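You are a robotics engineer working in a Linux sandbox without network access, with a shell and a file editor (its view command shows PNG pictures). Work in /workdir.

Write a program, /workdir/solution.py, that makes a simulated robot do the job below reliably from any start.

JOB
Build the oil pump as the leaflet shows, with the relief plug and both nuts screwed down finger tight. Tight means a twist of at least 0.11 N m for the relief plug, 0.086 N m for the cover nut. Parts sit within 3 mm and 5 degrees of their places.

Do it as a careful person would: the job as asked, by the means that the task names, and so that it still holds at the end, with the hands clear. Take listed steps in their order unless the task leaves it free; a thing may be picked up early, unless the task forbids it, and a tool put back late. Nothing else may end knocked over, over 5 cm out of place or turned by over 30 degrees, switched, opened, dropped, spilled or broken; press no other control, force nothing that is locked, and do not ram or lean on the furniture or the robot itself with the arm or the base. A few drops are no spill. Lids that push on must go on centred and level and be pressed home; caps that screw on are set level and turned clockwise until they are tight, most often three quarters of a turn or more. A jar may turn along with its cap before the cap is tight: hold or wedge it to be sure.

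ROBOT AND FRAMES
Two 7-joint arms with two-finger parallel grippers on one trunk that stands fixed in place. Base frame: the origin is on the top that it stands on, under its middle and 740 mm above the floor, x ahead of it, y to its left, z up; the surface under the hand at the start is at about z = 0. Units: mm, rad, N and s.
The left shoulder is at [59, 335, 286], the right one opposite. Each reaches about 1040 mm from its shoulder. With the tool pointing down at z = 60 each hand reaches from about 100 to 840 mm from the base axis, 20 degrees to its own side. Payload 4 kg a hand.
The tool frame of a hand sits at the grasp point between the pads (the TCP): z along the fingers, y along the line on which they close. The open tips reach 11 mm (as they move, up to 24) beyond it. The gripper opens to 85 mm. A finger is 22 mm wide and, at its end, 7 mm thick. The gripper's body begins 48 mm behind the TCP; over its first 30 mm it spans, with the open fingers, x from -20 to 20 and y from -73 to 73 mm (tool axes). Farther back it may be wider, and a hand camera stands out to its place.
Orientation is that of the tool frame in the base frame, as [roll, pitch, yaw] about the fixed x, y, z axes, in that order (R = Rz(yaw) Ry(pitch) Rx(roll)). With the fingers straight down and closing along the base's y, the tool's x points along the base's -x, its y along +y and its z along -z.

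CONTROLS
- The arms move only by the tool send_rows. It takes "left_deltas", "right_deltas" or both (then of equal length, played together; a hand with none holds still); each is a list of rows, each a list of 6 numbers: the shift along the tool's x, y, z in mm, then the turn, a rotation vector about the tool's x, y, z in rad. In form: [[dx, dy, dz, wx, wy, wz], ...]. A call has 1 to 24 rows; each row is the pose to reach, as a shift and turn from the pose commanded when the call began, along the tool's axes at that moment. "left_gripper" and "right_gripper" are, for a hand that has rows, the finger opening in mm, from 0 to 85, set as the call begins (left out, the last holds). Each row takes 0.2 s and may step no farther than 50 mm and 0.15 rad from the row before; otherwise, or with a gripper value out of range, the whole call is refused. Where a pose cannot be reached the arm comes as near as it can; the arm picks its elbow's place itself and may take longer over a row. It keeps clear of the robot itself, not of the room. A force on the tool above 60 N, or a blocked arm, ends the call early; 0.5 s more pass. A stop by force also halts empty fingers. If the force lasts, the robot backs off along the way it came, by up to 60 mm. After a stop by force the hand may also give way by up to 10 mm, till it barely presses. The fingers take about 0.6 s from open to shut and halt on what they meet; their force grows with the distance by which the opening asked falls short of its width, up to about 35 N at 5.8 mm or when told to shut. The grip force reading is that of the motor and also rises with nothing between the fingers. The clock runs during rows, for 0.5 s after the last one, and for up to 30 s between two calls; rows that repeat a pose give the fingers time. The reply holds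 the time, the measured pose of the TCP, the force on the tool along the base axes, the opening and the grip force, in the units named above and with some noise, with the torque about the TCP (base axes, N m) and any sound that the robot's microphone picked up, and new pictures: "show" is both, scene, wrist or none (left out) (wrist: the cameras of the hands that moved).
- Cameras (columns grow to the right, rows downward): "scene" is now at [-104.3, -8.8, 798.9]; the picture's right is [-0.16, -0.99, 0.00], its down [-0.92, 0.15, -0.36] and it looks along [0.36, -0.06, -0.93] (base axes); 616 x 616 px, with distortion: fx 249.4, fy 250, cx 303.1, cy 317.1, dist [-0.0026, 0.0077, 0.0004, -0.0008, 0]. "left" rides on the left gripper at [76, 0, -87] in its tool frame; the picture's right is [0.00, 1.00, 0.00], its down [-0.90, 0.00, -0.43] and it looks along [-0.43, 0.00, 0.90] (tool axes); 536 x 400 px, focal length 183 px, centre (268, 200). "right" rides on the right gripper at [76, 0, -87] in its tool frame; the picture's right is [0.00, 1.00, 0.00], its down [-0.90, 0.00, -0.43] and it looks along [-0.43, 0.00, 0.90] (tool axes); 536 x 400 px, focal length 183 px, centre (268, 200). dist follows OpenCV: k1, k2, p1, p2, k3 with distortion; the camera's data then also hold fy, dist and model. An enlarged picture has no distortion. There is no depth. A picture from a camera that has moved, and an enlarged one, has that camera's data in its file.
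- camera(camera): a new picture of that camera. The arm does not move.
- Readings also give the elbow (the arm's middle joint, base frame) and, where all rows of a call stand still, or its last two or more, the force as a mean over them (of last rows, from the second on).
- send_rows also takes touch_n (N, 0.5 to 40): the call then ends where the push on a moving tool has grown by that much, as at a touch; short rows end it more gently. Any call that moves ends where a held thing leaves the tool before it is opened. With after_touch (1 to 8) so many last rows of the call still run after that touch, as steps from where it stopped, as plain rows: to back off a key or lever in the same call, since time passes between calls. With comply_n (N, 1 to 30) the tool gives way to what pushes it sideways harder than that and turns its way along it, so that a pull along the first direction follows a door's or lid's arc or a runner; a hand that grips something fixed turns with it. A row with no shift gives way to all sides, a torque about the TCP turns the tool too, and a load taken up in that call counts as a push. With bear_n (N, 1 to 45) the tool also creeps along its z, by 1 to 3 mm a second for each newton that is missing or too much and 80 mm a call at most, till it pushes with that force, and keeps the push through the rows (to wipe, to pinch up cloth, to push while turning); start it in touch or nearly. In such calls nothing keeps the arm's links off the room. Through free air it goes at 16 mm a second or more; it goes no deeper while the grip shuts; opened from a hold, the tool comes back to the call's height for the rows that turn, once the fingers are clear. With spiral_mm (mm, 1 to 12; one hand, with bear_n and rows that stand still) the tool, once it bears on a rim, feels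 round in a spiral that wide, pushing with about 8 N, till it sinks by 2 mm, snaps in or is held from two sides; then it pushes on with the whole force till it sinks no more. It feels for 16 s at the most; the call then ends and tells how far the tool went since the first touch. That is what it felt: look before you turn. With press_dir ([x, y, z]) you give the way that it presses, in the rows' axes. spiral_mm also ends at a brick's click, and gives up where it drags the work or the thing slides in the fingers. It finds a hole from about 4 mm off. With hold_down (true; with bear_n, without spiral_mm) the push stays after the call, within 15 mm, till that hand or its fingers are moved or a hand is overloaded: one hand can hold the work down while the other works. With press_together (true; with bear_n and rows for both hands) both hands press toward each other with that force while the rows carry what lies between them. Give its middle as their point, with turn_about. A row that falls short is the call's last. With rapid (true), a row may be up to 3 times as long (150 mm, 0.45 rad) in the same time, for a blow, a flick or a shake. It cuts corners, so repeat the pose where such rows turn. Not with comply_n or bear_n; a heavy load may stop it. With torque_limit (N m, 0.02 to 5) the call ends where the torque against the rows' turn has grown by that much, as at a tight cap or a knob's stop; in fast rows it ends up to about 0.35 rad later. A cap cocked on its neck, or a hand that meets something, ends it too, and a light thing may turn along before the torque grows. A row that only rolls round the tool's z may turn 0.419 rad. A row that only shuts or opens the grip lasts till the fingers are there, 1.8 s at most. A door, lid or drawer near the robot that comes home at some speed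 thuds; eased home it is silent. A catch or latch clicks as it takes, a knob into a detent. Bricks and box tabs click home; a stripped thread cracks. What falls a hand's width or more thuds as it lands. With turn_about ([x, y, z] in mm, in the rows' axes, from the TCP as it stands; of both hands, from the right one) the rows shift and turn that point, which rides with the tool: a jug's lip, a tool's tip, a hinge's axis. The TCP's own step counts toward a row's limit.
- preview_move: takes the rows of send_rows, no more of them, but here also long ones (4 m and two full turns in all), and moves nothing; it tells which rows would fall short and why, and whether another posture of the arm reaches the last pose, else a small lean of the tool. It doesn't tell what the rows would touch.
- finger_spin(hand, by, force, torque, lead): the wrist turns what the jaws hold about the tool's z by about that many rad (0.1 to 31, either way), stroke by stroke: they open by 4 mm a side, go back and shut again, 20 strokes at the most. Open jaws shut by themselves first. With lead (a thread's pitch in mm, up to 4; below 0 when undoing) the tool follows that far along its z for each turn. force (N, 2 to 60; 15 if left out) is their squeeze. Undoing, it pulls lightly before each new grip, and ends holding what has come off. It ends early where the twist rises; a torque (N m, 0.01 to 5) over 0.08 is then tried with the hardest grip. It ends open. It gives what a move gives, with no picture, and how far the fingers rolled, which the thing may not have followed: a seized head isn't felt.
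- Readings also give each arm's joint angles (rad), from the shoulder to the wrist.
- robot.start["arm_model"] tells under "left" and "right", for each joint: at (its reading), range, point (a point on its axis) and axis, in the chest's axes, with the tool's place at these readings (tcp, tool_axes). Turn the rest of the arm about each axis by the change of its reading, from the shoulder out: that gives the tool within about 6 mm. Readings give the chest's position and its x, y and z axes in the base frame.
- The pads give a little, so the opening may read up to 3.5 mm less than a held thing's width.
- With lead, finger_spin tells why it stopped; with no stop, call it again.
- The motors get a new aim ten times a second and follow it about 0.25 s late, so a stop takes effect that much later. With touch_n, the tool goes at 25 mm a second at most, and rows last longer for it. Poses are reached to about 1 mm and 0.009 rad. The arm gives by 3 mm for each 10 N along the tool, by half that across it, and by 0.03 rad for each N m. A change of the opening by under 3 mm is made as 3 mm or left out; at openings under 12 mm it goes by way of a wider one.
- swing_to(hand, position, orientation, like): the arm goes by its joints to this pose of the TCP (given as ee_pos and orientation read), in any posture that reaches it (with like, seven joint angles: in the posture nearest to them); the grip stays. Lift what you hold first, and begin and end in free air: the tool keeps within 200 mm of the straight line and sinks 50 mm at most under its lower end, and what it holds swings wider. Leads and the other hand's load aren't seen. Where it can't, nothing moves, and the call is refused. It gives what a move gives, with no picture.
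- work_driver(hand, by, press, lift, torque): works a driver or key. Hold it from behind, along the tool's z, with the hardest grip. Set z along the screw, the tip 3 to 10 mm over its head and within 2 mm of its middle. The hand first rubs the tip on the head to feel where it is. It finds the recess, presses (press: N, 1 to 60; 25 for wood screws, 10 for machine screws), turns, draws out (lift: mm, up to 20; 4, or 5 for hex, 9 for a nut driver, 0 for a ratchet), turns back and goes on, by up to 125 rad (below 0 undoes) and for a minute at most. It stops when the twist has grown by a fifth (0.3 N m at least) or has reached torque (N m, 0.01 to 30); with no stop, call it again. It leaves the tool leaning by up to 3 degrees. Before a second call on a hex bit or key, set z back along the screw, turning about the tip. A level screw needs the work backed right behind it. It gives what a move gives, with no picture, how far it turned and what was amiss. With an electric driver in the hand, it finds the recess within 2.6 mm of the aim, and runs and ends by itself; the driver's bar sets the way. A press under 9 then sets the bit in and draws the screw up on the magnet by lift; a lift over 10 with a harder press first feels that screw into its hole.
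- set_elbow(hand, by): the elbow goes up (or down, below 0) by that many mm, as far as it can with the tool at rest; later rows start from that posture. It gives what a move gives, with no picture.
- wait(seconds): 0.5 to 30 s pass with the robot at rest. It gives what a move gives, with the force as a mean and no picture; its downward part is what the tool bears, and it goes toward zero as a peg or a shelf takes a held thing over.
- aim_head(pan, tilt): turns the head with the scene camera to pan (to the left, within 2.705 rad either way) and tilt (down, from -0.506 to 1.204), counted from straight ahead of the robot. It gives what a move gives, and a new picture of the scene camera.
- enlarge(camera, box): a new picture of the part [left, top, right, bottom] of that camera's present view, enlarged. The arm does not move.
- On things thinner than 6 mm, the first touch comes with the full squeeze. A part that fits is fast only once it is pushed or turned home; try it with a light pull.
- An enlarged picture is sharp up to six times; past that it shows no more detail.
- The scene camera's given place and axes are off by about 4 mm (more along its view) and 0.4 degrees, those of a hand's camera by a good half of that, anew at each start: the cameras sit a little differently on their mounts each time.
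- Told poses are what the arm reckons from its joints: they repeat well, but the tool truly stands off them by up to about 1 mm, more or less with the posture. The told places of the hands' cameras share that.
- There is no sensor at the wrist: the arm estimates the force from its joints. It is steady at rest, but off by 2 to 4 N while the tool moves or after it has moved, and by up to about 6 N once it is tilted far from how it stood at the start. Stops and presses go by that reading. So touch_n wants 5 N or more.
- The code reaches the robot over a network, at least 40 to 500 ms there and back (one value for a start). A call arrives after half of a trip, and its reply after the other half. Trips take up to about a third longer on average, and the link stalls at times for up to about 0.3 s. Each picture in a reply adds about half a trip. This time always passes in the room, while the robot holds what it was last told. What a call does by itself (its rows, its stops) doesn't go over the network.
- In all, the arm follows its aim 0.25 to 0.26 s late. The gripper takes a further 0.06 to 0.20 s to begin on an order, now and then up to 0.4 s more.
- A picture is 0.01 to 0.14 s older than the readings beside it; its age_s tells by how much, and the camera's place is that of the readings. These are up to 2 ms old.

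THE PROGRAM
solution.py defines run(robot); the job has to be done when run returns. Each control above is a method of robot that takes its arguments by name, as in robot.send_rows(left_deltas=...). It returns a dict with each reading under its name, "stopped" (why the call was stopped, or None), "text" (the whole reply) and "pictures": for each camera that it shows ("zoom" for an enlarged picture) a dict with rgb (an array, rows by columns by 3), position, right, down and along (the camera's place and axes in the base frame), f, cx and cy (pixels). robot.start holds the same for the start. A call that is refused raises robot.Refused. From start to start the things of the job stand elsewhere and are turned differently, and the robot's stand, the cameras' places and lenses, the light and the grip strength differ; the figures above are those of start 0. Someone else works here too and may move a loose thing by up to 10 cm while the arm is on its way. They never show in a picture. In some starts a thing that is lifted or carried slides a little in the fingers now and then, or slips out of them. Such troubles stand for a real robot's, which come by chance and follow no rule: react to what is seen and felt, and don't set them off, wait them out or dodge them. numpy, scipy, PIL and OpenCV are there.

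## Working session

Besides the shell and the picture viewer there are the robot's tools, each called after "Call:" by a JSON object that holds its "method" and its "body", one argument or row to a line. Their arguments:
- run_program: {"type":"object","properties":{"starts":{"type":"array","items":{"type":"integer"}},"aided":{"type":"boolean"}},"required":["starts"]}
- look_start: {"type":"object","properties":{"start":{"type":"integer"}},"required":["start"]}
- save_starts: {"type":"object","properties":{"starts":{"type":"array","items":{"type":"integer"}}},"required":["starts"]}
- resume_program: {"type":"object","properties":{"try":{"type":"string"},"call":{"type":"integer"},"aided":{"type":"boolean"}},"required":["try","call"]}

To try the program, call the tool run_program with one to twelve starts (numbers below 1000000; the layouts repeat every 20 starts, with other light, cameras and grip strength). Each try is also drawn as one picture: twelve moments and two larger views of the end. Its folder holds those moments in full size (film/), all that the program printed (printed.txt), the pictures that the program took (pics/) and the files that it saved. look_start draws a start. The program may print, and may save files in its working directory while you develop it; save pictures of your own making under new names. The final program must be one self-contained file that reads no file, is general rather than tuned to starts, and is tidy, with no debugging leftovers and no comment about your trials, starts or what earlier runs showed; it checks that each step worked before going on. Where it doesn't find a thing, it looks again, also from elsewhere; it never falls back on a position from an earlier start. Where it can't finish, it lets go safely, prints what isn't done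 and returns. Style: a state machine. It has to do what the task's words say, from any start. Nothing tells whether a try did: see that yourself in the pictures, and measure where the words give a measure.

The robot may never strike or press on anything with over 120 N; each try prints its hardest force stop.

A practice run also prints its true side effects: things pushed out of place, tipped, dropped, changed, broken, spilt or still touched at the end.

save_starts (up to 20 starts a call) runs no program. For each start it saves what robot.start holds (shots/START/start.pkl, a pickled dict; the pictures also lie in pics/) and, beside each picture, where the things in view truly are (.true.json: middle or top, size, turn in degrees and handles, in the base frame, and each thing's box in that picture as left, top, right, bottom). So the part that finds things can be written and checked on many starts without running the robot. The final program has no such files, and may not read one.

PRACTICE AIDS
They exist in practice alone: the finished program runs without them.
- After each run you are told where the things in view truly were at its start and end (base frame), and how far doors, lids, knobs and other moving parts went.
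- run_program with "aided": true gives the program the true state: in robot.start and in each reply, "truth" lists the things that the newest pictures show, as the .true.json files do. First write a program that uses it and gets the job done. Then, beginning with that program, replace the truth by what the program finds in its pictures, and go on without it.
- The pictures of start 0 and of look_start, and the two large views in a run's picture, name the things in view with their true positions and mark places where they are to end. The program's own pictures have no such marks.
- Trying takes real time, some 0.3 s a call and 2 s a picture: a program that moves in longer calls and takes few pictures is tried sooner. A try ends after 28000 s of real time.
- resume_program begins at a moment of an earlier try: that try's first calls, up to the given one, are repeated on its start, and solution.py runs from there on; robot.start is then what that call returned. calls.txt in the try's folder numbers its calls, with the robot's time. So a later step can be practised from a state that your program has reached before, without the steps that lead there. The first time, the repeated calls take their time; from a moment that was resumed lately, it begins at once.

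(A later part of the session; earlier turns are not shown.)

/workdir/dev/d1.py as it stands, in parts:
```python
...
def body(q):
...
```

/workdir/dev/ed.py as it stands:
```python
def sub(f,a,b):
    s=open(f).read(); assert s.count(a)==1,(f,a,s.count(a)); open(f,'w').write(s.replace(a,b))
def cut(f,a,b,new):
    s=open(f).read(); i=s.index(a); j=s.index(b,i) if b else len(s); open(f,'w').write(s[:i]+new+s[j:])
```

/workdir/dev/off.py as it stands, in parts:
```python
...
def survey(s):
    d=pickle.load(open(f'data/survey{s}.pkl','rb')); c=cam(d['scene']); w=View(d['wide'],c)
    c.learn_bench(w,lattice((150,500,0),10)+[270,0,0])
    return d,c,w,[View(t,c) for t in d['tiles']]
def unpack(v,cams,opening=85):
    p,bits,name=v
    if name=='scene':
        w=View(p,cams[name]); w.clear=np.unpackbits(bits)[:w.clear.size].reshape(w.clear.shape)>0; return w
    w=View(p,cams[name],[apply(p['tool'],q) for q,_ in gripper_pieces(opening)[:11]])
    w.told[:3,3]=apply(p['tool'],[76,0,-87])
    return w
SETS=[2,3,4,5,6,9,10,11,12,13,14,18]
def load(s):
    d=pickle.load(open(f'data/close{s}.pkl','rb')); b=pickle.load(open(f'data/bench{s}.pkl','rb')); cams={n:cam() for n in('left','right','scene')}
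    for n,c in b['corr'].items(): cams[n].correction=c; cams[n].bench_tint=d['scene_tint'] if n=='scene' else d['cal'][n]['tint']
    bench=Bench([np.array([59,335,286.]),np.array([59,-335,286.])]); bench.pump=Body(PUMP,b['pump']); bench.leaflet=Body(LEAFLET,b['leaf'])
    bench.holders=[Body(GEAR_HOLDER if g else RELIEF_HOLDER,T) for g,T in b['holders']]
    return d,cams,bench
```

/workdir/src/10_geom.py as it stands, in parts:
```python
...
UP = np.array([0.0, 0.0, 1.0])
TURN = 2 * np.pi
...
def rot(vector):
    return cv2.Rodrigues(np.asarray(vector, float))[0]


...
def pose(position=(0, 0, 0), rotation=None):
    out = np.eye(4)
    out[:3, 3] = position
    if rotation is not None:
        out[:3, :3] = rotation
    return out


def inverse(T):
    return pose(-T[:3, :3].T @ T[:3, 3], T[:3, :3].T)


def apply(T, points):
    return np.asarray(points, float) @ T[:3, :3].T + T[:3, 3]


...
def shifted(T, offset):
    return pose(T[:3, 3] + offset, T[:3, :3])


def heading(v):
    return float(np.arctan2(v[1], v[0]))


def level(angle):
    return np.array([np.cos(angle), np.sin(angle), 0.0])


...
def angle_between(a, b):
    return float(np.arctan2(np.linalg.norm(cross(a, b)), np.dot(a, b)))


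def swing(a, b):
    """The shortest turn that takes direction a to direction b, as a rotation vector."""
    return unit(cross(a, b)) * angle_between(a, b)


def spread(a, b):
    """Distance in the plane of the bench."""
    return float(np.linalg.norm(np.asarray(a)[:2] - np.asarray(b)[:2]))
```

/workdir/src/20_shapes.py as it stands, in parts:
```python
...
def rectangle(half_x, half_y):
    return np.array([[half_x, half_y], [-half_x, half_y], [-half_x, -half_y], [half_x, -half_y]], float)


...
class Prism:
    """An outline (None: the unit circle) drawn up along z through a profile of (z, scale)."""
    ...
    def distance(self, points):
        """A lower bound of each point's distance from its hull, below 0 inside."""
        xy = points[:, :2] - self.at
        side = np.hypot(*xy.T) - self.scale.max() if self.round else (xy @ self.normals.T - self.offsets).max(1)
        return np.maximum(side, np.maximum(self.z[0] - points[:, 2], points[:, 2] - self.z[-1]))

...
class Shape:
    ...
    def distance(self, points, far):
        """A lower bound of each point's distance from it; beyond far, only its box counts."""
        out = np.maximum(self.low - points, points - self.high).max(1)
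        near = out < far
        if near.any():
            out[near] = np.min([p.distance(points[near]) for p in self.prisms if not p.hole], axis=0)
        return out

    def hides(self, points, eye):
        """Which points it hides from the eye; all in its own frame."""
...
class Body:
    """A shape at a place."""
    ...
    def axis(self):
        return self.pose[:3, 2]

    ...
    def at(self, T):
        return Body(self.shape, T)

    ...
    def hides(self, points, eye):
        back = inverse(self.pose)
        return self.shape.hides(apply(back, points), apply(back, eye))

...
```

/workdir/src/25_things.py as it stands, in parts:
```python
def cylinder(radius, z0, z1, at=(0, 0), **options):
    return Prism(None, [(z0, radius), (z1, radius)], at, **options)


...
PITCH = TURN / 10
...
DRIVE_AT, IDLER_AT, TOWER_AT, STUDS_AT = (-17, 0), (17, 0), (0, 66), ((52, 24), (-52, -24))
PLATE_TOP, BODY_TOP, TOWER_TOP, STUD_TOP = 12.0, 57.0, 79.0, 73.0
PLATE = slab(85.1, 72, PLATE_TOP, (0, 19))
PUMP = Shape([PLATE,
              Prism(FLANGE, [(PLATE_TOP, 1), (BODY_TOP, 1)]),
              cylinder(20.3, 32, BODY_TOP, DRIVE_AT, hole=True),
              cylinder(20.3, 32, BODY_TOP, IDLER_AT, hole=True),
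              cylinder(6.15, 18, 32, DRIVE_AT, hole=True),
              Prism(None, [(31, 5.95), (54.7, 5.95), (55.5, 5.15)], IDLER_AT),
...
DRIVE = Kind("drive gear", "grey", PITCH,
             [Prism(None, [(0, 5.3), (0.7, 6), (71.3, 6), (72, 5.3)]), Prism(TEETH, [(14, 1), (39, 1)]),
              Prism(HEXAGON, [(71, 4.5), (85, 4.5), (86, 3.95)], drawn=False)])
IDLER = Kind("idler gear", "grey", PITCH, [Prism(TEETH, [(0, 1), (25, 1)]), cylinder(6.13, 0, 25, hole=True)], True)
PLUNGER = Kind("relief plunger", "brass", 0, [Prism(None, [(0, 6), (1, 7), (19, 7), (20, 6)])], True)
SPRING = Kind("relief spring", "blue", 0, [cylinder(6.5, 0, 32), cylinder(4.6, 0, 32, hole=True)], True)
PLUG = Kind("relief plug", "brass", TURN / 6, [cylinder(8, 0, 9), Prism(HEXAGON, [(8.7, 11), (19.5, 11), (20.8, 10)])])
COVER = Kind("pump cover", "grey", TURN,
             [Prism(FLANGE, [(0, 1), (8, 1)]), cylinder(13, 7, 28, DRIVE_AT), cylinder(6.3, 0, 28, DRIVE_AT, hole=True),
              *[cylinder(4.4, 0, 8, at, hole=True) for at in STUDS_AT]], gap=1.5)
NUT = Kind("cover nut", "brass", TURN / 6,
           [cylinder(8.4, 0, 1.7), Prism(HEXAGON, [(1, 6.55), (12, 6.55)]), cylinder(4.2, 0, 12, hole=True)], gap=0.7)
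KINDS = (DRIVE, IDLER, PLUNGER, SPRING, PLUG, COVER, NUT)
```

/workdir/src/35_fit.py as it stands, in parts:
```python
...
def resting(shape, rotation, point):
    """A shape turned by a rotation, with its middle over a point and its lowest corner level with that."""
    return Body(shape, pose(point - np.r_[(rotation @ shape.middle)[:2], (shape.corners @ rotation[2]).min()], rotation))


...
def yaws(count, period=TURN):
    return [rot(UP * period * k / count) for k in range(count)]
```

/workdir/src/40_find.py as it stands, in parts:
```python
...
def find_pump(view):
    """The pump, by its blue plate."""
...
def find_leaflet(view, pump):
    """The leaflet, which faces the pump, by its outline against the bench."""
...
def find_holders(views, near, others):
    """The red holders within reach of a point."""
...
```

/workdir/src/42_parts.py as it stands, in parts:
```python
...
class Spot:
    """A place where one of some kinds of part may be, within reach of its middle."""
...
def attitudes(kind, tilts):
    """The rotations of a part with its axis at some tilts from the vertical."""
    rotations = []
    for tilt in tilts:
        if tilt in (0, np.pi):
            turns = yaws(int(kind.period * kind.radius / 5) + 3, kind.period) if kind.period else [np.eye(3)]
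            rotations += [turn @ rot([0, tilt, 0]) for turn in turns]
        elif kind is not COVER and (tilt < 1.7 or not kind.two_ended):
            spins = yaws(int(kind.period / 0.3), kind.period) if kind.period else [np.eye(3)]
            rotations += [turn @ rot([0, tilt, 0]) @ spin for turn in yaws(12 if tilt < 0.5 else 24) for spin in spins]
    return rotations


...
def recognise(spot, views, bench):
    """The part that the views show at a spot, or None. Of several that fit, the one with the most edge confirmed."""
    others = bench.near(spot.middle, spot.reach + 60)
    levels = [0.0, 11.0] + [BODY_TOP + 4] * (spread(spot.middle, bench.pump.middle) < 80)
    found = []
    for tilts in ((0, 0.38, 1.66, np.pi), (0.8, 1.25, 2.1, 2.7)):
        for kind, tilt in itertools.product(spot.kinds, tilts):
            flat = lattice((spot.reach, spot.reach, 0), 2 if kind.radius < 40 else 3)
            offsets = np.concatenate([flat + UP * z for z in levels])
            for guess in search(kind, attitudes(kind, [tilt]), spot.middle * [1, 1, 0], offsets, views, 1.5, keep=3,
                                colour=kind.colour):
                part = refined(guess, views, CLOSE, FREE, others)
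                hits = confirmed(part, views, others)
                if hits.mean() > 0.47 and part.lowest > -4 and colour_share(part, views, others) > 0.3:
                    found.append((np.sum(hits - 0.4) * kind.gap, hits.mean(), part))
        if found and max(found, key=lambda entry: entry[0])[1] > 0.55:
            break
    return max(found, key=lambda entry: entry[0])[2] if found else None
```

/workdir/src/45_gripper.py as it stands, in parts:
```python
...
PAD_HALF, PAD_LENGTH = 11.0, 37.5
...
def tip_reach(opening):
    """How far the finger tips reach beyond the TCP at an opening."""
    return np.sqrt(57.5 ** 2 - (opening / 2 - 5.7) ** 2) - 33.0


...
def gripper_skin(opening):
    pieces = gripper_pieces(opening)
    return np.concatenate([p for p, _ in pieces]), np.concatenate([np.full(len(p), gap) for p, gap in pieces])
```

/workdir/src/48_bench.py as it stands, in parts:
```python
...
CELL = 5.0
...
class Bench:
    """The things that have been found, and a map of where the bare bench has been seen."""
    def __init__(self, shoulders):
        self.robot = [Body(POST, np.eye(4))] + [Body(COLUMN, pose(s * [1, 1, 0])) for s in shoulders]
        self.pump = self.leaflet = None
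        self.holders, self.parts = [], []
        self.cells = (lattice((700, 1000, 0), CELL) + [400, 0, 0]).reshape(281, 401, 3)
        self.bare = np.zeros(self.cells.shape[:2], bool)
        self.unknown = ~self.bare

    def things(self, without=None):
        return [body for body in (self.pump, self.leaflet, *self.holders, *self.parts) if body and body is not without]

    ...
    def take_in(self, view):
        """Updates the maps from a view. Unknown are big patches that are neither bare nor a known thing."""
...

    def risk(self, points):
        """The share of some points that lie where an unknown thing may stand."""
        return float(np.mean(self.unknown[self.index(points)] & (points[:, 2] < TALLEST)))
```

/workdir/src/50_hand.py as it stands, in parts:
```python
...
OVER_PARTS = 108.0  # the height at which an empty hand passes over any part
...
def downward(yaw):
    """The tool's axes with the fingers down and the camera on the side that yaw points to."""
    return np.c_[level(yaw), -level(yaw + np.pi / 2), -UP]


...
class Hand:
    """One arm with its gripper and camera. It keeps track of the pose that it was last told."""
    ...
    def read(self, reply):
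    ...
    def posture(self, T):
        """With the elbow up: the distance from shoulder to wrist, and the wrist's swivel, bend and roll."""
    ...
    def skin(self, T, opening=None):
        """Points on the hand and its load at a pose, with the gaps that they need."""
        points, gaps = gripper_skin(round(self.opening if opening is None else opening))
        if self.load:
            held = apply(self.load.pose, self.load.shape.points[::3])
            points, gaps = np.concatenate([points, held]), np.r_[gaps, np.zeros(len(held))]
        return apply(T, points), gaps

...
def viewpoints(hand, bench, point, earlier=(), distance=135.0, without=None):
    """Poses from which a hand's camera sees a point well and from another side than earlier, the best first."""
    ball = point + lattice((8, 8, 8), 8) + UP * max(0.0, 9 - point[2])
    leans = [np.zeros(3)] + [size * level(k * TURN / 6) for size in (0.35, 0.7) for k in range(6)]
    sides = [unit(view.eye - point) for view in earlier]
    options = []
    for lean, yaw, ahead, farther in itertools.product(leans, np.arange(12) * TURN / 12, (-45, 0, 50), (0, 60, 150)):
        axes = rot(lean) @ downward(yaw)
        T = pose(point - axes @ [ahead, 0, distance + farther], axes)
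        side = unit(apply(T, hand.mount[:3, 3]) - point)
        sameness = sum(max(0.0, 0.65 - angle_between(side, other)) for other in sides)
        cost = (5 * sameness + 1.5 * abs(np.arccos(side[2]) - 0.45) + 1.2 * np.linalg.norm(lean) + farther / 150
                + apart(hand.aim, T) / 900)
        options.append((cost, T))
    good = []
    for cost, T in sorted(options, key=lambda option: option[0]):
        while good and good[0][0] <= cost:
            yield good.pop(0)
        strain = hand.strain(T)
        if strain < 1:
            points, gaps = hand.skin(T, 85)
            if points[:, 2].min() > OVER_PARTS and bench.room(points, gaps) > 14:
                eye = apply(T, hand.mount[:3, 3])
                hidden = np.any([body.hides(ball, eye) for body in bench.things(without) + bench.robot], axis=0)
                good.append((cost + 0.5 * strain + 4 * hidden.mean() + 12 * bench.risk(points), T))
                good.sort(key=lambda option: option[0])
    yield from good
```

View /workdir/dev/v.png

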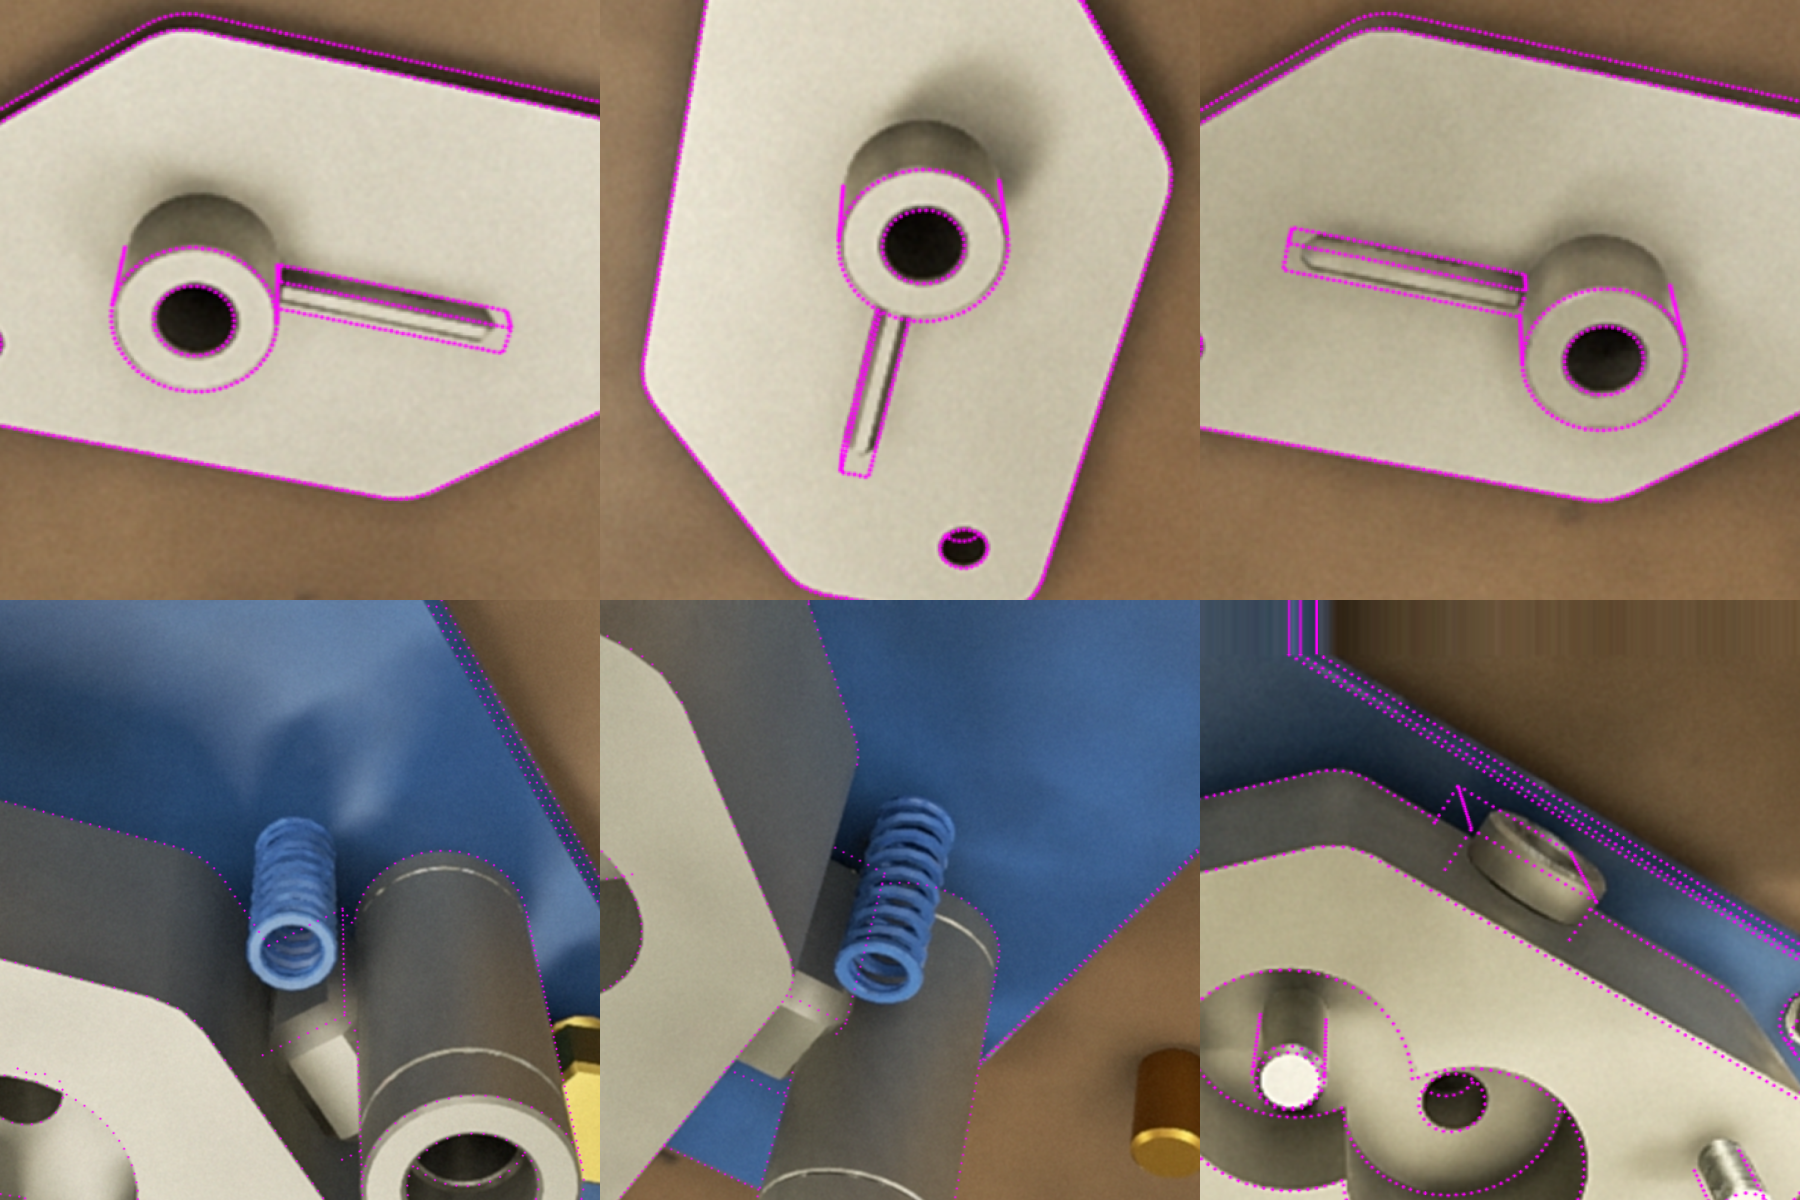

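```bash
cd /workdir && python3 - <<'E'
exec(open('/workdir/dev/ed.py').read())
sub('src/25_things.py','''              *[cylinder(4.4, 0, 8, at, hole=True) for at in STUDS_AT]], gap=1.5)''','''              *[cylinder(4.4, 0, 8, at, hole=True) for at in STUDS_AT],
              Prism(rectangle(19, 2.3), [(7, 1), (14, 1)], (15, 0), drawn=False)], gap=1.5)''')
sub('src/42_parts.py',"        if tilt in (0, np.pi):","        if tilt == 0 or tilt == np.pi and not kind.two_ended:")
sub('src/42_parts.py',"    return max(found, key=lambda entry: entry[0])[2] if found else None\n",'''    return settled(max(found, key=lambda entry: entry[0])[2]) if found else None


def settled(part):
    """The part as it must rest, if it nearly does: level, or on the level of what it stands on."""
    kind, middle, rotation = part.shape, part.middle, part.pose[:3, :3]
    if kind.two_ended and part.axis[2] < 0:
        rotation = rotation @ rot([np.pi, 0, 0])
    if abs(rotation[2, 2]) > 0.995:
        rotation = rot(swing(rotation[:, 2], UP * np.sign(rotation[2, 2]))) @ rotation
    elif not kind.period:
        rotation = rot(UP * heading(rotation[:, 2])) @ rot([0, angle_between(rotation[:, 2], UP), 0])
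    part = part.at(pose(middle - rotation @ kind.middle, rotation))
    drop = min((part.lowest - z for z in (0.0, HOLDER_TOP, PLATE_TOP)), key=abs)
    return part.at(shifted(part.pose, -UP * drop)) if abs(drop) < 1.0 or part.lowest < 3 else part
''')
sub('src/25_things.py',"PLATE_TOP, BODY_TOP, TOWER_TOP, STUD_TOP = 12.0, 57.0, 79.0, 73.0","HOLDER_TOP, PLATE_TOP, BODY_TOP, TOWER_TOP, STUD_TOP = 10.0, 12.0, 57.0, 79.0, 73.0")
sub('src/10_geom.py','''def spread(a, b):''','''def cheapest_first(options, judge, enough=25):
    """Yields results by their whole cost. Options are (cost, option); judge gives (further cost, result) or None."""
    good = []
    for cost, option in sorted(options, key=lambda entry: entry[0]):
        while good and (good[0][0] <= cost or len(good) >= enough):
            yield good.pop(0)
        verdict = judge(option)
        if verdict:
            good = sorted(good + [(cost + verdict[0], verdict[1])], key=lambda entry: entry[0])
    yield from good


def spread(a, b):''')
cut('src/50_hand.py','''    good = []
    for cost, T in sorted(options''',None,'''
    def judge(T):
        points, gaps = hand.skin(T, 85)
        if hand.strain(T) >= 1 or points[:, 2].min() < OVER_PARTS or bench.room(points, gaps) < 14:
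            return None
        hidden = bench.hidden(ball, apply(T, hand.mount[:3, 3]), without)
        return 0.5 * hand.strain(T) + 4 * hidden.mean() + 12 * bench.risk(points), T

    return cheapest_first(options, judge, 200)
''')
sub('src/48_bench.py','''    def risk(self, points):''','''    def hidden(self, points, eye, without=None):
        """Which points lie behind something known."""
        return np.any([body.hides(points, eye) for body in self.things(without) + self.robot], axis=0)

    def risk(self, points):''')
E
cat > src/60_plan.py <<'E'
# ----------------------------------------------------------------------------- the steps of the job

@dataclass(frozen=True)
class Step:
    """A part and its seat. The heights are those of the part's foot."""
    kind: Kind
    at: tuple  # in the pump's frame
    entry: float  # where it first fits something closely
    let_go: float  # the highest at which the fingers may open
    home: float
    lead: float = 0.0  # the pitch of its thread


STEPS = (Step(DRIVE, DRIVE_AT, 44, 20, 18),
         Step(IDLER, IDLER_AT, BODY_TOP, 45, 32),
         Step(PLUNGER, TOWER_AT, TOWER_TOP, 68.5, 18),
         Step(SPRING, TOWER_AT, TOWER_TOP, 62, 38),
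         Step(PLUG, TOWER_AT, TOWER_TOP, 71.6, 71.6, lead=1.5),
         Step(COVER, (0, 0), 104, BODY_TOP, BODY_TOP),
         *[Step(NUT, at, STUD_TOP, 65, 65, lead=1.25) for at in STUDS_AT])


def seat_poses(step, bench):
    """The poses that a part may have when it is home."""
    turns = np.arange(24) * TURN / 24
    if step.kind is COVER:
        turns = [0.0]
    elif step.kind is IDLER:
        drive = next(part for part in bench.seated if part.shape is DRIVE)
        turns = PITCH * (np.arange(10) + 0.5) - heading((inverse(bench.pump.pose) @ drive.pose)[:3, 0])
    return [bench.pump.pose @ pose([*step.at, step.home], rot(UP * turn)) for turn in turns]


def at_height(T, z):
    return pose([*T[:2, 3], z], T[:3, :3])


# ----------------------------------------------------------------------------- grips

@dataclass(frozen=True)
class Handle:
    """A stretch of a part's axis where the pads can hold it, closing from count directions."""
    low: float
    high: float
    width: float
    count: int
    first: float = 0.0
    at: tuple = (0, 0)
    firm: bool = True


HANDLES = {DRIVE: [Handle(40, 72, 12, 24)],
           IDLER: [Handle(0, 25, 38.4, 10, PITCH / 2)],
           PLUNGER: [Handle(1, 19, 14, 48)],
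           SPRING: [Handle(0, 32, 13, 48)],
           PLUG: [Handle(8.7, 19.5, 22, 6, TURN / 12), Handle(8.7, 19.5, 25.4, 6, firm=False),
                  Handle(0, 8.7, 16, 12, firm=False)],
           COVER: [Handle(8, 28, 26, 24, at=DRIVE_AT)],
           NUT: [Handle(1.7, 12, 13.1, 6, TURN / 12), Handle(0, 12, 16.8, 12, firm=False)]}
RIGHTS_ITSELF = {NUT: 0.62, PLUG: 0.18, IDLER: 0.2}  # the tilt from which a part that is let go comes to stand
STEEPEST = 1.06  # the most that the tool leans from the vertical


@dataclass(eq=False)
class Grip:
    tool: np.ndarray  # the tool's pose in the part's frame
    width: float
    cost: float
    axial: bool  # on the part's axis and on its flats, as is needed to screw it in

    @cached_property
    def corners(self):
        """The corners of the finger tips in the part's frame."""
        return apply(self.tool, np.c_[rectangle(PAD_HALF, self.width / 2 + 7), np.full(4, tip_reach(self.width))])


@lru_cache(maxsize=None)
def grips(kind):
    """All the ways to hold a kind of part. Those cost least that have much of its axis between the pads."""
    found = []
    for handle in HANDLES[kind]:
        half = (handle.high - handle.low) / 2
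        along = np.linspace(-half, half, 61)
        for lean, aside, depth in itertools.product(np.arange(-11, 13) * TURN / 24, np.arange(-14, 14.1, 2),
                                                    np.arange(-8, 18.1, 1.5)):
            x, z = aside + along * np.sin(lean), depth + along * np.cos(lean)
            covered = 2 * half * np.mean((abs(x) < PAD_HALF - 1.5) & (z > 1.0) & (z < PAD_LENGTH - 2))
            if covered < 4.5 or kind is IDLER and abs(aside) > 2 or kind is COVER and (lean or abs(aside) > 4):
                continue
            cost = 8 / min(covered, 16) + 0.5 * abs(np.sin(lean)) + abs(aside) / 12 + 0.3 * (not handle.firm)
            for turn in handle.first + np.arange(handle.count) * TURN / handle.count:
                axes = rot(level(turn) * -lean) @ downward(turn + np.pi / 2)
                place = np.r_[handle.at, handle.low + half] - axes @ [aside, 0, tip_reach(handle.width) - depth]
                found.append(Grip(pose(place, axes), handle.width, cost, handle.firm and not lean and not aside))
    return found


# ----------------------------------------------------------------------------- planning one move of a part

HOVER = 45.0  # how far back along its fingers a hand waits and looks before it takes a part


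@dataclass(eq=False)
class Plan:
    """A hand takes a part with a grip and brings it to a target: its seat, or a better place on the bench."""
    hand: Hand
    part: Body
    grip: Grip
    opening: float
    target: np.ndarray
    seats: bool


def backed(T, distance):
    return T @ pose([0, 0, -distance])


def finger_room(bench, T, openings, without=None):
    """The least room round an empty hand at a pose with some openings."""
    skins = [gripper_skin(round(opening)) for opening in openings]
    return min(bench.room(apply(T, points), gaps, without) for points, gaps in skins)


def pose_cost(hand, bench, T, opening, room):
    """What speaks against working at a pose: the arm's strain, little room, unknown things."""
    strain = max(hand.strain(T), hand.strain(backed(T, HOVER)))
    if strain >= 1 or room < 1.0:
        return None
    return 1.5 * strain ** 2 + 2.0 / room + 10 * bench.risk(hand.skin(T, opening)[0])


def grasp_cost(hand, bench, part, grip):
    """The cost of taking a part with a grip and the opening to come with, or None."""
    T = part.pose @ grip.tool
    if hand.strain(T) >= 1:
        return None
    options = []
    for slack in (7.0, 4.5, 2.5):
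        opening = grip.width + 2 * slack
        room = finger_room(bench, T, (opening, grip.width), part)
        if room >= 1.0:
            points, gaps = hand.skin(T, opening)
            room = min(room, 2 * (part.distance(points) - gaps).min(),
                       *[finger_room(bench, backed(T, back), [opening], part) for back in (15, HOVER)])
            cost = pose_cost(hand, bench, T, opening, room)
            if cost is not None:
                options.append((cost + 3.0 / slack, opening))
                if room > 4:
                    break
    if not options:
        return None
    cost, opening = min(options)
    eye = apply(backed(T, HOVER), hand.mount[:3, 3])
    return cost + bench.hidden(apply(part.pose, part.shape.points[::12]), eye, part).mean(), opening


def best_target(hand, bench, part, grip, targets):
    """The best of some (cost, target pose, pose when let go) for a part in a grip, as (cost, target), or None."""
    roll = hand.posture(part.pose @ grip.tool)[3]
    opening = grip.width + 8

    def judge(poses):
        T = poses[1] @ grip.tool
        cost = pose_cost(hand, bench, T, opening, finger_room(bench, T, (opening, grip.width), part))
        return None if cost is None else (cost, poses[0])

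    options = [(cost + 1.5 * hand.strain(T) ** 2 + 0.1 * abs(hand.posture(T)[3] - roll), (target, letting_go))
               for cost, target, letting_go in targets for T in [letting_go @ grip.tool] if hand.strain(T) < 1]
    return next(cheapest_first(options[:], judge, 3), None)


def plans(hands, bench, part, seats, usable, targets):
    """Plans for a part, the best first. usable gives a further cost for a grip or None, targets the places to try."""
    options = []
    for grip in grips(part.shape):
        axes = part.pose[2, :3] @ grip.tool[:3, :3]
        if axes[2] < -np.cos(STEEPEST) and abs(axes[1]) < 0.45 and (
                grip.corners @ part.pose[2, :3]).min() + part.pose[2, 3] > part.lowest + 1.2:
            cost = usable(grip)
            if cost is not None:
                options += [(grip.cost + cost + 2 * (1 + axes[2]) + rank, (hand, grip)) for hand, rank in hands]

    def judge(option):
        hand, grip = option
        grasp = grasp_cost(hand, bench, part, grip)
        place = grasp and best_target(hand, bench, part, grip, targets(hand, grip))
        return place and (grasp[0] + place[0], Plan(hand, part, grip, grasp[1], place[1], seats))

    return cheapest_first(options, judge)


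def seating_plans(hands, bench, part, step):
    """Plans that bring a part straight to its seat."""
    homes = [(0.0, home, at_height(home, step.let_go)) for home in seat_poses(step, bench)]
    rim = {PLUNGER: TOWER_TOP, SPRING: TOWER_TOP, PLUG: TOWER_TOP, NUT: 66.7}.get(step.kind, BODY_TOP)

    def usable(grip):
        lean = np.arccos(np.clip(-grip.tool[2, 2], -1, 1))
        if lean > 0.8 or step.lead and not grip.axial or grip.corners[:, 2].min() + step.let_go < rim + 1.0:
            return None
        return 1.5 * lean

    return plans(hands, bench, part, True, usable, lambda hand, grip: homes)


def staging_plans(hands, bench, part, seaters, lying=False):
    """Plans that put a part on a bare place within easy reach of a hand that can seat it."""
    kind = part.shape
    places = [(cost + min(seater.strain(pose(place + 40 * UP, downward(0)), True) for seater in seaters) * 3, place)
              for cost, place in bench.free_places(part)]
    places.sort(key=lambda entry: entry[0])

    def leaned(grip):
        """The part's rotation when it is let go, with the fingers closing along y, and the cost of that."""
        axes = grip.tool[:3, :3]
        lean = np.arctan2(axes[2, 0], -axes[2, 2])
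        wanted = np.sign(lean) * np.pi / 2 * lying
        for tilt in np.linspace(0, RIGHTS_ITSELF.get(kind, 0.0), 4):
            tool_lean = lean - wanted - np.sign(lean) * tilt
            rotation = downward(0) @ rot([0, -tool_lean, 0]) @ axes.T
            clear = (grip.corners @ rotation[2]).min() - (kind.corners @ rotation[2]).min()
            if abs(tool_lean) < STEEPEST and clear > 1.2:
                return 2 * (1 - np.cos(tool_lean)) + 0.5 * tilt / RIGHTS_ITSELF.get(kind, 1.0), rotation
        return None, None

    def targets(hand, grip):
        rotation = leaned(grip)[1]
        near = [entry for entry in places if 200 < spread(entry[1], hand.shoulder) < 640][:6]
        return [(cost, T, T) for cost, place in near for turn in yaws(12)
                for T in [resting(kind, turn @ rotation, place).pose]]

    return plans(hands, bench, part, False, lambda grip: leaned(grip)[0], targets)
E
python3 - <<'E'
exec(open('/workdir/dev/ed.py').read())
f='src/48_bench.py'
sub(f,"self.holders, self.parts = [], []","self.holders, self.parts, self.seated = [], [], []")
sub(f,"        return [body for body in (self.pump, self.leaflet, *self.holders, *self.parts) if body and body is not without]","""        bodies = (self.pump, self.leaflet, *self.holders, *self.parts, *self.seated)
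        return [body for body in bodies if body and body is not without]""")
sub(f,'''    def hidden(self''','''    def free_places(self, part):
        """Bare places near the pump where a part can be put down, as (cost, place)."""
        _, labels, stats, _ = cv2.connectedComponentsWithStats((~self.bare).astype(np.uint8))
        taken = (labels > 0) & (stats[labels, cv2.CC_STAT_AREA] > 3) & (part.distance(self.cells.reshape(-1, 3)) > 25).reshape(labels.shape)
        clear = cv2.distanceTransform((~taken).astype(np.uint8), cv2.DIST_L2, 5) * CELL
        for place, room in zip(self.cells[::8, ::8].reshape(-1, 3), clear[::8, ::8].ravel()):
            if room > part.shape.radius + 20 and spread(place, self.pump.middle) < 420 and place[0] > 130:
                room = min(room, *[body.distance(place[None] + 5 * UP, 120)[0] for body in self.things(part) + self.robot])
                if room > part.shape.radius + 20:
                    yield 60 / (room - part.shape.radius) + spread(place, self.pump.middle) / 400, place

    def hidden(self''')
E
cat > dev/t10.py <<'E'
"""planner on true poses"""
exec(open('dev/off.py').read())
np.set_printoptions(precision=0,suppress=True,linewidth=200)
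class R: pass
def world(s):
    d,c,wide,tiles=survey(s); r=R(); r.start=pickle.load(open(f'shots/{s}/start.pkl','rb'))
    H=[Hand(r,x) for x in('left','right')]; bench=Bench([h.shoulder for h in H]); f=pickle.load(open(f'data/fix{s}.pkl','rb'))
    return d,c,wide,tiles,H,bench,f
if __name__=='__main__':
    d,c,wide,tiles,H,bench,f=world(3); print(f.keys() if hasattr(f,'keys') else f); print(d.keys()); print(d['truth'][:3])
    for k in KINDS: t=time.time(); print(k.name,len(grips(k)),time.time()-t)
E
python3 dev/t10.py
```

```text
dict_keys(['pump', 'leaf', 'holders'])
dict_keys(['start', 'mount', 'scene', 'q', 'truth', 'wide', 'tiles'])
[{'name': 'drive gear', 'centre': [221.0, -193.0, 43.0], 'size': [40.0, 38.0, 86.0], 'yaw': 60.0, 'tilt': 0, 'foot_top_z': [0.0, 86.0]}, {'name': 'idler gear', 'centre': [147.0, -58.0, 13.0], 'size': [40.0, 38.0, 25.0], 'yaw': -161.0, 'tilt': 0, 'foot_top_z': [0.0, 25.0]}, {'name': 'relief plunger', 'centre': [426.0, -181.0, 10.0], 'size': [14.0, 14.0, 20.0], 'yaw': 152.0, 'tilt': 0, 'foot_top_z': [0.0, 20.0]}]
drive gear 112416 3.0882439613342285
idler gear 10580 0.3597991466522217
relief plunger 172416 4.925745010375977
relief spring 224832 6.476216077804565
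relief plug 62712 1.9292867183685303
pump cover 1800 0.1054227352142334
cover nut 52428 1.579460620880127
```

```bash
cd /workdir && python3 - <<'E'
exec(open('/workdir/dev/ed.py').read())
f='src/60_plan.py'
cut(f,'@lru_cache(maxsize=None)\ndef grips','# ----------------------------------------------------------------------------- planning','''@lru_cache(maxsize=None)
def pad_places(handle, lean):
    """Where the middle of a handle may lie on the pads, as (aside, depth, cost). Much of it should be covered."""
    along = np.linspace(-0.5, 0.5, 61) * (handle.high - handle.low)
    places = []
    for aside, depth in itertools.product(np.arange(-4, 5) * 3.5, np.arange(-7, 16.1, 1.5)):
        x, z = aside + along * np.sin(lean), depth + along * np.cos(lean)
        covered = np.ptp(along) * np.mean((abs(x) < PAD_HALF - 1.5) & (z > 1.0) & (z < PAD_LENGTH - 2))
        if covered > 4.5 and (handle.width < 30 or not aside):
            places.append((aside, depth, 8 / min(covered, 16) + 0.5 * abs(np.sin(lean)) + abs(aside) / 12))
    return places


def grips(part):
    """The ways to hold a part as it lies, with the fingers closing about level and pointing down enough."""
    up, lowest = part.pose[2, :3], part.lowest - part.pose[2, 3]
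    for handle in HANDLES[part.shape]:
        turns = handle.first + np.arange(handle.count) * TURN / handle.count
        slopes = [abs(level(turn) @ up) for turn in turns]
        for (turn, slope), lean in itertools.product(zip(turns, slopes), np.arange(-11, 13) * TURN / 24):
            axes = rot(level(turn) * -lean) @ downward(turn + np.pi / 2)
            if slope > (0.45 if abs(up[2]) > 0.87 else min(slopes) + 0.1) or axes[:, 2] @ up > -np.cos(STEEPEST):
                continue
            for aside, depth, cost in pad_places(handle, lean):
                place = [*handle.at, (handle.low + handle.high) / 2] - axes @ [aside, 0, tip_reach(handle.width) - depth]
                grip = Grip(pose(place, axes), handle.width, cost + 0.3 * (not handle.firm),
                            handle.firm and not lean and not aside)
                if (grip.corners @ up).min() > lowest + 1.2:
                    yield grip


''')
cut(f,'''    options = []
    for grip in grips(part.shape):''','    def judge(option):','''    options = [(grip.cost + cost + 2 * (1 + part.pose[2, :3] @ grip.tool[:3, 2]) + rank, (hand, grip))
               for grip in grips(part) for cost in [usable(grip)] if cost is not None for hand, rank in hands]

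''')
sub(f,"Handle(1, 19, 14, 48)","Handle(1, 19, 14, 24)"); sub(f,"Handle(0, 32, 13, 48)","Handle(0, 32, 13, 24)")
E
cat > dev/prep2.py <<'E'
exec(open('dev/off.py').read())
for s in map(int,sys.argv[1:]):
    d,cams,bench=load(s); out=[]
    for t,vs in d['parts']:
        k=[k for k in KINDS if k.name==t['name']][0]
        b=recognise(Spot((k,),np.array(t['centre']),1,8),[unpack(v,cams) for v in vs],bench); out.append((k.name,b.pose))
    pickle.dump(out,open(f'data/parts{s}.pkl','wb'))
E
cat > dev/t10.py <<'E'
"""planner on true poses"""
exec(open('dev/off.py').read())
np.set_printoptions(precision=0,suppress=True,linewidth=200)
class R: pass
KN={k.name:k for k in KINDS}
def world(s):
    d,c,wide,tiles=survey(s); r=R(); r.start=pickle.load(open(f'shots/{s}/start.pkl','rb'))
    H=[Hand(r,x) for x in('left','right')]
    if s in SETS:
        d,cams,bench=load(s); wide=unpack(d['wide'],cams); bench.parts=[Body(KN[n],T) for n,T in pickle.load(open(f'data/parts{s}.pkl','rb'))]
    else:
        bench=Bench([h.shoulder for h in H]); p=find_pump(wide)[1]; bench.leaflet=find_leaflet(wide,p)[1]; hs=find_holders(tiles,p.middle,[p,bench.leaflet])
        T=p.pose.copy(); T[:2,3]=np.round((T[:2,3]-[0,30])/50)*50+[0,30]; bench.pump=Body(PUMP,pose(T[:3,3],rot(-UP*np.pi/2)))
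        tr={tuple(t['centre']):t for t in d['truth']}.values()
        for h in hs:
            t=min((t for t in tr if 'holder' in t['name']),key=lambda t:spread(t['centre'],h.middle)); bench.holders.append(h.at(shifted(h.pose,np.r_[t['centre'][:2]-h.middle[:2],0])))
        for t in tr:
            if t['name'] in KN:
                k=KN[t['name']]; Rm=rot(UP*np.radians(t['yaw']+30*(k is NUT)))@rot([0,np.radians(t['tilt']),0]); bench.parts.append(settled(Body(k,pose(t['centre']-Rm@k.middle,Rm))))
    bench.take_in(wide)
    return H,bench
def show(p,c):
    T=p.part.pose@p.grip.tool; U=p.target@p.grip.tool
    return f"{c:.1f} {p.hand.side[0]} tilt {np.degrees(np.arccos(-T[2,2])):.0f}>{np.degrees(np.arccos(-U[2,2])):.0f} w{p.grip.width:.0f}+{p.opening-p.grip.width:.0f} z{p.grip.corners[:,2].min():.0f}"+('' if p.seats else f' to {p.target[:2,3]} t{np.degrees(np.arccos(p.target[2,2])):.0f}')
if __name__=='__main__':
  for s in map(int,sys.argv[1:]):
    H,bench=world(s); cur=H[1]; o=[]
    for step in STEPS:
        ps=[p for p in bench.parts if p.shape is step.kind]
        if not ps: o.append(step.kind.name+' absent'); continue
        part=ps[0]; t0=time.time(); txt=step.kind.name.split()[-1]
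        for rep in range(3):
            hands=[(h,0 if h is cur else 1) for h in H]
            c,p=next(seating_plans(hands,bench,part,step),(99,None))
            if c>6:
                c2,p2=next(staging_plans(hands,bench,part,H),(99,None))
                if p2 is None: c2,p2=next(staging_plans(hands,bench,part,H,True),(99,None))
                if p2 and (p is None or c2<c-1): c,p=c2,p2
            if p is None: txt+=' NONE'; break
            txt+=' | '+show(p,c); cur=p.hand; bench.parts.remove(part)
            if p.seats: bench.seated.append(part.at(p.target)); break
            Rm=p.target[:3,:3]
            if Rm[2,2]>.7: Rm=rot(swing(Rm[:,2],UP))@Rm
            part=resting(part.shape,Rm,part.at(p.target).middle*[1,1,0]); bench.parts.append(part)
        o.append(txt+f' ({time.time()-t0:.0f}s)')
    print(s,'\n   '.join(o),flush=True)
E
export OMP_NUM_THREADS=1; (python3 dev/prep2.py 2 3 4 5 6 9 &  python3 dev/prep2.py 10 11 12 13 14 18; wait); (timeout 280 python3 dev/t10.py 0 2 5 > /tmp/a.txt 2>&1 &  timeout 280 python3 dev/t10.py 4 9 15 > /tmp/b.txt 2>&1; wait); cat /tmp/a.txt /tmp/b.txt
```

```text
0 gear | 1.2 r tilt 0>0 w12+14 z54 (1s)
   gear | 2.3 r tilt 0>0 w38+14 z16 (2s)
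   plunger | 4.0 l tilt 0>0 w14+14 z12 (1s)
   spring | 2.0 l tilt 0>0 w13+14 z20 (1s)
   plug | 2.7 l tilt 0>0 w22+14 z12 (1s)
   cover | 1.8 l tilt 0>0 w26+14 z12 (2s)
   nut | 3.0 l tilt 0>0 w13+14 z3 (1s)
   nut | 4.0 r tilt 0>0 w13+14 z3 (1s)
/workdir/dev/t10.py:24: RuntimeWarning: invalid value encountered in arccos
  return f"{c:.1f} {p.hand.side[0]} tilt {np.degrees(np.arccos(-T[2,2])):.0f}>{np.degrees(np.arccos(-U[2,2])):.0f} w{p.grip.width:.0f}+{p.opening-p.grip.width:.0f} z{p.grip.corners[:,2].min():.0f}"+('' if p.seats else f' to {p.target[:2,3]} t{np.degrees(np.arccos(p.target[2,2])):.0f}')
2 gear | 2.5 r tilt 15>15 w12+14 z51 (2s)
   gear | 3.1 r tilt 0>0 w38+14 z16 (1s)
   plunger | 3.0 r tilt nan>0 w14+14 z12 (1s)
   spring | 13.0 r tilt 30>30 w13+14 z9 to [296. 247.] t150 | 3.8 r tilt 30>30 w13+14 z8 to [296. 247.] t150 | 3.8 r tilt 30>30 w13+14 z8 to [296. 247.] t150 (3s)
   plug | 3.7 r tilt 0>0 w22+14 z12 (1s)
   cover | 1.5 r tilt 0>0 w26+14 z12 (2s)
   nut | 3.0 r tilt nan>0 w13+14 z3 (1s)
   nut | 2.9 r tilt 0>0 w13+14 z3 (1s)
5 gear | 1.2 r tilt 0>0 w12+14 z54 (1s)
   gear | 2.2 r tilt nan>0 w38+14 z16 (1s)
   plunger | 4.0 l tilt 0>0 w14+14 z12 (1s)
   spring | 4.7 l tilt 0>0 w13+14 z5 to [446. 192.] t90 | 5.9 l tilt 45>45 w13+14 z5 to [452. 186.] t90 | 5.6 l tilt 45>45 w13+14 z5 to [452. 186.] t90 (10s)
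   plug | 4.2 l tilt 0>0 w25+14 z3 to [460. 410.] t90 | 6.3 l tilt 45>45 w25+14 z1 to [460. 410.] t90 | 6.3 l tilt 45>45 w25+14 z1 to [460. 410.] t90 (6s)
   cover | 1.7 l tilt 0>0 w26+14 z10 (2s)
   nut | 8.8 l tilt 40>60 w17+14 z-11 to [ 144. -117.] t120 | 7.3 l tilt 30>54 w17+14 z-12 to [ 143. -118.] t144 | 8.1 l tilt 54>54 w17+14 z-12 to [ 143. -118.] t144 (7s)
   nut | 5.1 l tilt 15>15 w17+14 z3 to [ 422. -163.] t30 | 2.9 l tilt 0>0 w13+14 z3 (16s)
4 gear | 1.2 r tilt 0>0 w12+14 z54 (1s)
   gear | 3.7 r tilt 13>15 w38+14 z15 (0s)
   plunger | 3.0 r tilt 0>0 w14+14 z12 (1s)
   spring | 2.2 r tilt 0>0 w13+14 z20 (1s)
   plug | 2.3 r tilt 0>0 w22+14 z11 (1s)
   cover | 3.2 r tilt 15>15 w26+14 z10 (1s)
   nut | 5.5 r tilt 0>0 w17+14 z4 to [140. 120.] t0 | 2.8 r tilt 0>0 w13+14 z3 (3s)
   nut | 4.9 r tilt 15>15 w13+14 z2 to [143. 162.] t30 | 2.8 r tilt 0>0 w13+14 z3 (27s)
9 gear | 1.2 r tilt 0>0 w12+14 z54 (1s)
   gear | 4.8 l tilt 15>15 w38+14 z15 (1s)
   plunger | 7.2 l tilt 15>15 w14+9 z3 to [542. 484.] t30 | 5.2 l tilt 0>0 w14+14 z12 (19s)
   spring | 4.1 l tilt 0>0 w13+14 z20 (1s)
   plug | 4.6 l tilt 15>15 w22+14 z5 to [545. 477.] t30 | 4.3 l tilt 0>0 w22+14 z12 (15s)
   cover | 4.3 l tilt 15>15 w26+14 z13 (18s)
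   nut | 3.9 r tilt 0>0 w13+14 z3 (1s)
   nut | 8.3 r tilt 11>54 w17+14 z-12 to [343.  38.] t144 | 9.1 r tilt 54>54 w17+14 z-16 to [343.  38.] t144 | 9.1 r tilt 54>54 w17+14 z-16 to [343.  38.] t144 (3s)
15 gear | 1.2 r tilt 0>0 w12+14 z54 (1s)
   gear | 2.1 r tilt 0>0 w38+14 z16 (1s)
   plunger | 3.0 r tilt 0>0 w14+14 z12 (1s)
   spring | 3.3 r tilt 0>0 w13+14 z22 (13s)
   plug | 5.2 r tilt 45>45 w16+14 z0 to [ 220. -200.] t180 | 5.4 r tilt 45>45 w16+14 z-2 to [ 220. -200.] t180 | 5.4 r tilt 45>45 w16+14 z-1 to [ 220. -200.] t180 (30s)
   cover | 2.7 l tilt 0>0 w26+14 z12 (2s)
   nut | 6.7 l tilt 11>54 w17+14 z-12 to [ 137. -120.] t144 | 7.0 l tilt 54>54 w13+14 z-11 to [ 137. -120.] t144 | 7.0 l tilt 54>54 w13+14 z-11 to [ 137. -120.] t144 (6s)
   nut NONE (46s)
```

```bash
cd /workdir && sed -i 's/rot(\[0, -tool_lean, 0\])/rot([0, tool_lean, 0])/' src/60_plan.py && sed -i 's/c2<c-1/c2+2<c/; s/np.arccos(-T\[2,2\])/np.arccos(min(1,-T[2,2]))/; s/np.arccos(-U\[2,2\])/np.arccos(min(1,-U[2,2]))/; s/np.arccos(p.target\[2,2\])/np.arccos(min(1,p.target[2,2]))/; s/        o.append(txt+f/        if rep or c>4.3: o.append(txt+f/' dev/t10.py; export OMP_NUM_THREADS=1; (timeout 560 python3 dev/t10.py 0 1 2 3 5 6 7 8 10 11 > /tmp/a.txt 2>&1 &  timeout 560 python3 dev/t10.py 4 9 15 12 13 14 16 17 18 19 > /tmp/b.txt 2>&1; wait); cat /tmp/a.txt /tmp/b.txt
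```

```text
0 
1 plunger | 4.7 r tilt 30>30 w14+14 z3 to [ 140. -120.] t0 | 4.0 l tilt 0>0 w14+14 z12 (3s)
2 spring | 13.2 r tilt 30>30 w13+14 z8 to [314. 232.] t90 | 3.7 r tilt 0>0 w13+14 z5 to [314. 232.] t90 | 3.7 r tilt 0>0 w13+14 z5 to [314. 232.] t90 (4s)
3 spring | 5.4 r tilt 30>30 w13+14 z10 to [500. -40.] t0 | 2.0 r tilt 0>0 w13+14 z20 (325s)
   plug | 3.8 r tilt 15>15 w22+14 z6 to [500. -40.] t0 | 2.3 r tilt 0>0 w22+14 z11 (12s)
   nut | 10.2 r tilt 30>30 w13+14 z3 to [500. -40.] t0 | 2.9 r tilt 0>0 w13+14 z3 (2s)
5 spring | 4.7 l tilt 0>0 w13+14 z5 to [446. 192.] t90 | 5.9 l tilt 45>45 w13+14 z9 to [460. 200.] t0 | 2.0 l tilt 0>0 w13+14 z20 (9s)
   plug | 4.1 l tilt 0>0 w25+14 z3 to [465. 209.] t90 | 6.7 l tilt 30>60 w25+14 z4 to [460. 200.] t0 | 2.3 l tilt 0>0 w22+14 z11 (4s)
   nut | 7.0 l tilt 10>54 w17+14 z-2 to [462. 203.] t36 | 2.9 l tilt 0>0 w13+14 z3 (4s)
   nut | 4.9 l tilt 0>0 w17+14 z4 to [460. 200.] t0 | 2.8 l tilt 0>0 w13+14 z3 (19s)
6 nut | 12.1 l tilt 30>30 w13+14 z2 to [540. 280.] t0 | 4.2 l tilt 0>0 w13+14 z3 to [540. 280.] t0 | 4.2 l tilt 0>0 w13+14 z3 to [540. 280.] t0 (23s)
7 
8 
10 nut | 5.7 r tilt 15>15 w13+14 z3 to [460. 120.] t0 | 2.9 r tilt 0>0 w13+14 z3 (27s)
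11 plunger | 3.9 l tilt 15>15 w14+14 z5 to [540. 320.] t0 | 3.0 l tilt 0>0 w14+14 z12 (3s)
   nut | 7.2 l tilt 13>54 w17+14 z-2 to [540. 323.] t36 | 3.3 l tilt 0>0 w13+14 z3 (1s)
4 nut | 5.5 r tilt 0>0 w17+14 z4 to [140. 120.] t0 | 2.8 r tilt 0>0 w13+14 z3 (3s)
   nut | 5.0 r tilt 15>15 w13+14 z4 to [140. 120.] t0 | 2.8 r tilt 0>0 w13+14 z3 (27s)
9 gear | 4.8 l tilt 15>15 w38+14 z15 (1s)
   plunger | 7.3 l tilt 30>30 w14+14 z4 to [500. 480.] t0 | 5.2 l tilt 0>0 w14+14 z12 (20s)
   plug | 4.8 l tilt 15>15 w22+14 z5 to [500. 480.] t0 | 4.3 l tilt 0>0 w22+14 z12 (17s)
   cover | 4.3 l tilt 15>15 w26+14 z13 (23s)
   nut | 4.9 r tilt 11>0 w17+14 z-5 to [ 335. -157.] t90 | 6.9 r tilt 45>9 w17+14 z-8 to [ 338. -157.] t36 | 3.0 r tilt 0>0 w13+14 z3 (5s)
15 plug | 5.9 r tilt 45>45 w16+14 z-1 to [150. 160.] t90 | 5.7 r tilt 45>45 w22+14 z5 to [140. 160.] t0 | 2.3 r tilt 0>0 w22+14 z11 (7s)
   nut | 10.2 r tilt 56>9 w17+14 z-11 to [142. 117.] t36 | 2.8 r tilt 0>0 w13+14 z3 (2s)
   nut NONE (51s)
12 gear | 6.2 r tilt 15>15 w12+14 z51 (4s)
13 nut | 6.0 r tilt 15>15 w17+14 z4 to [380.  80.] t0 | 3.1 r tilt 0>0 w13+14 z3 (25s)
14 
16 nut | 4.6 r tilt 0>0 w13+14 z6 (1s)
17 nut | 5.0 l tilt 0>0 w13+9 z3 to [ 140. -120.] t0 | 3.5 l tilt 0>0 w13+14 z3 (9s)
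18 gear | 4.3 l tilt 3>0 w12+14 z45 to [318.  -3.] t90 | 4.7 r tilt 45>45 w12+14 z46 (7s)
   gear | 4.3 l tilt 15>15 w38+14 z15 (1s)
   spring | 7.3 r tilt 45>45 w13+14 z6 to [340.   0.] t0 | 2.0 r tilt 0>0 w13+14 z20 (3s)
   cover | 5.2 l tilt 0>0 w26+14 z12 (2s)
19 plug | 5.1 r tilt 15>15 w22+14 z8 to [340. 120.] t0 | 2.3 r tilt 0>0 w22+14 z11 (51s)
```

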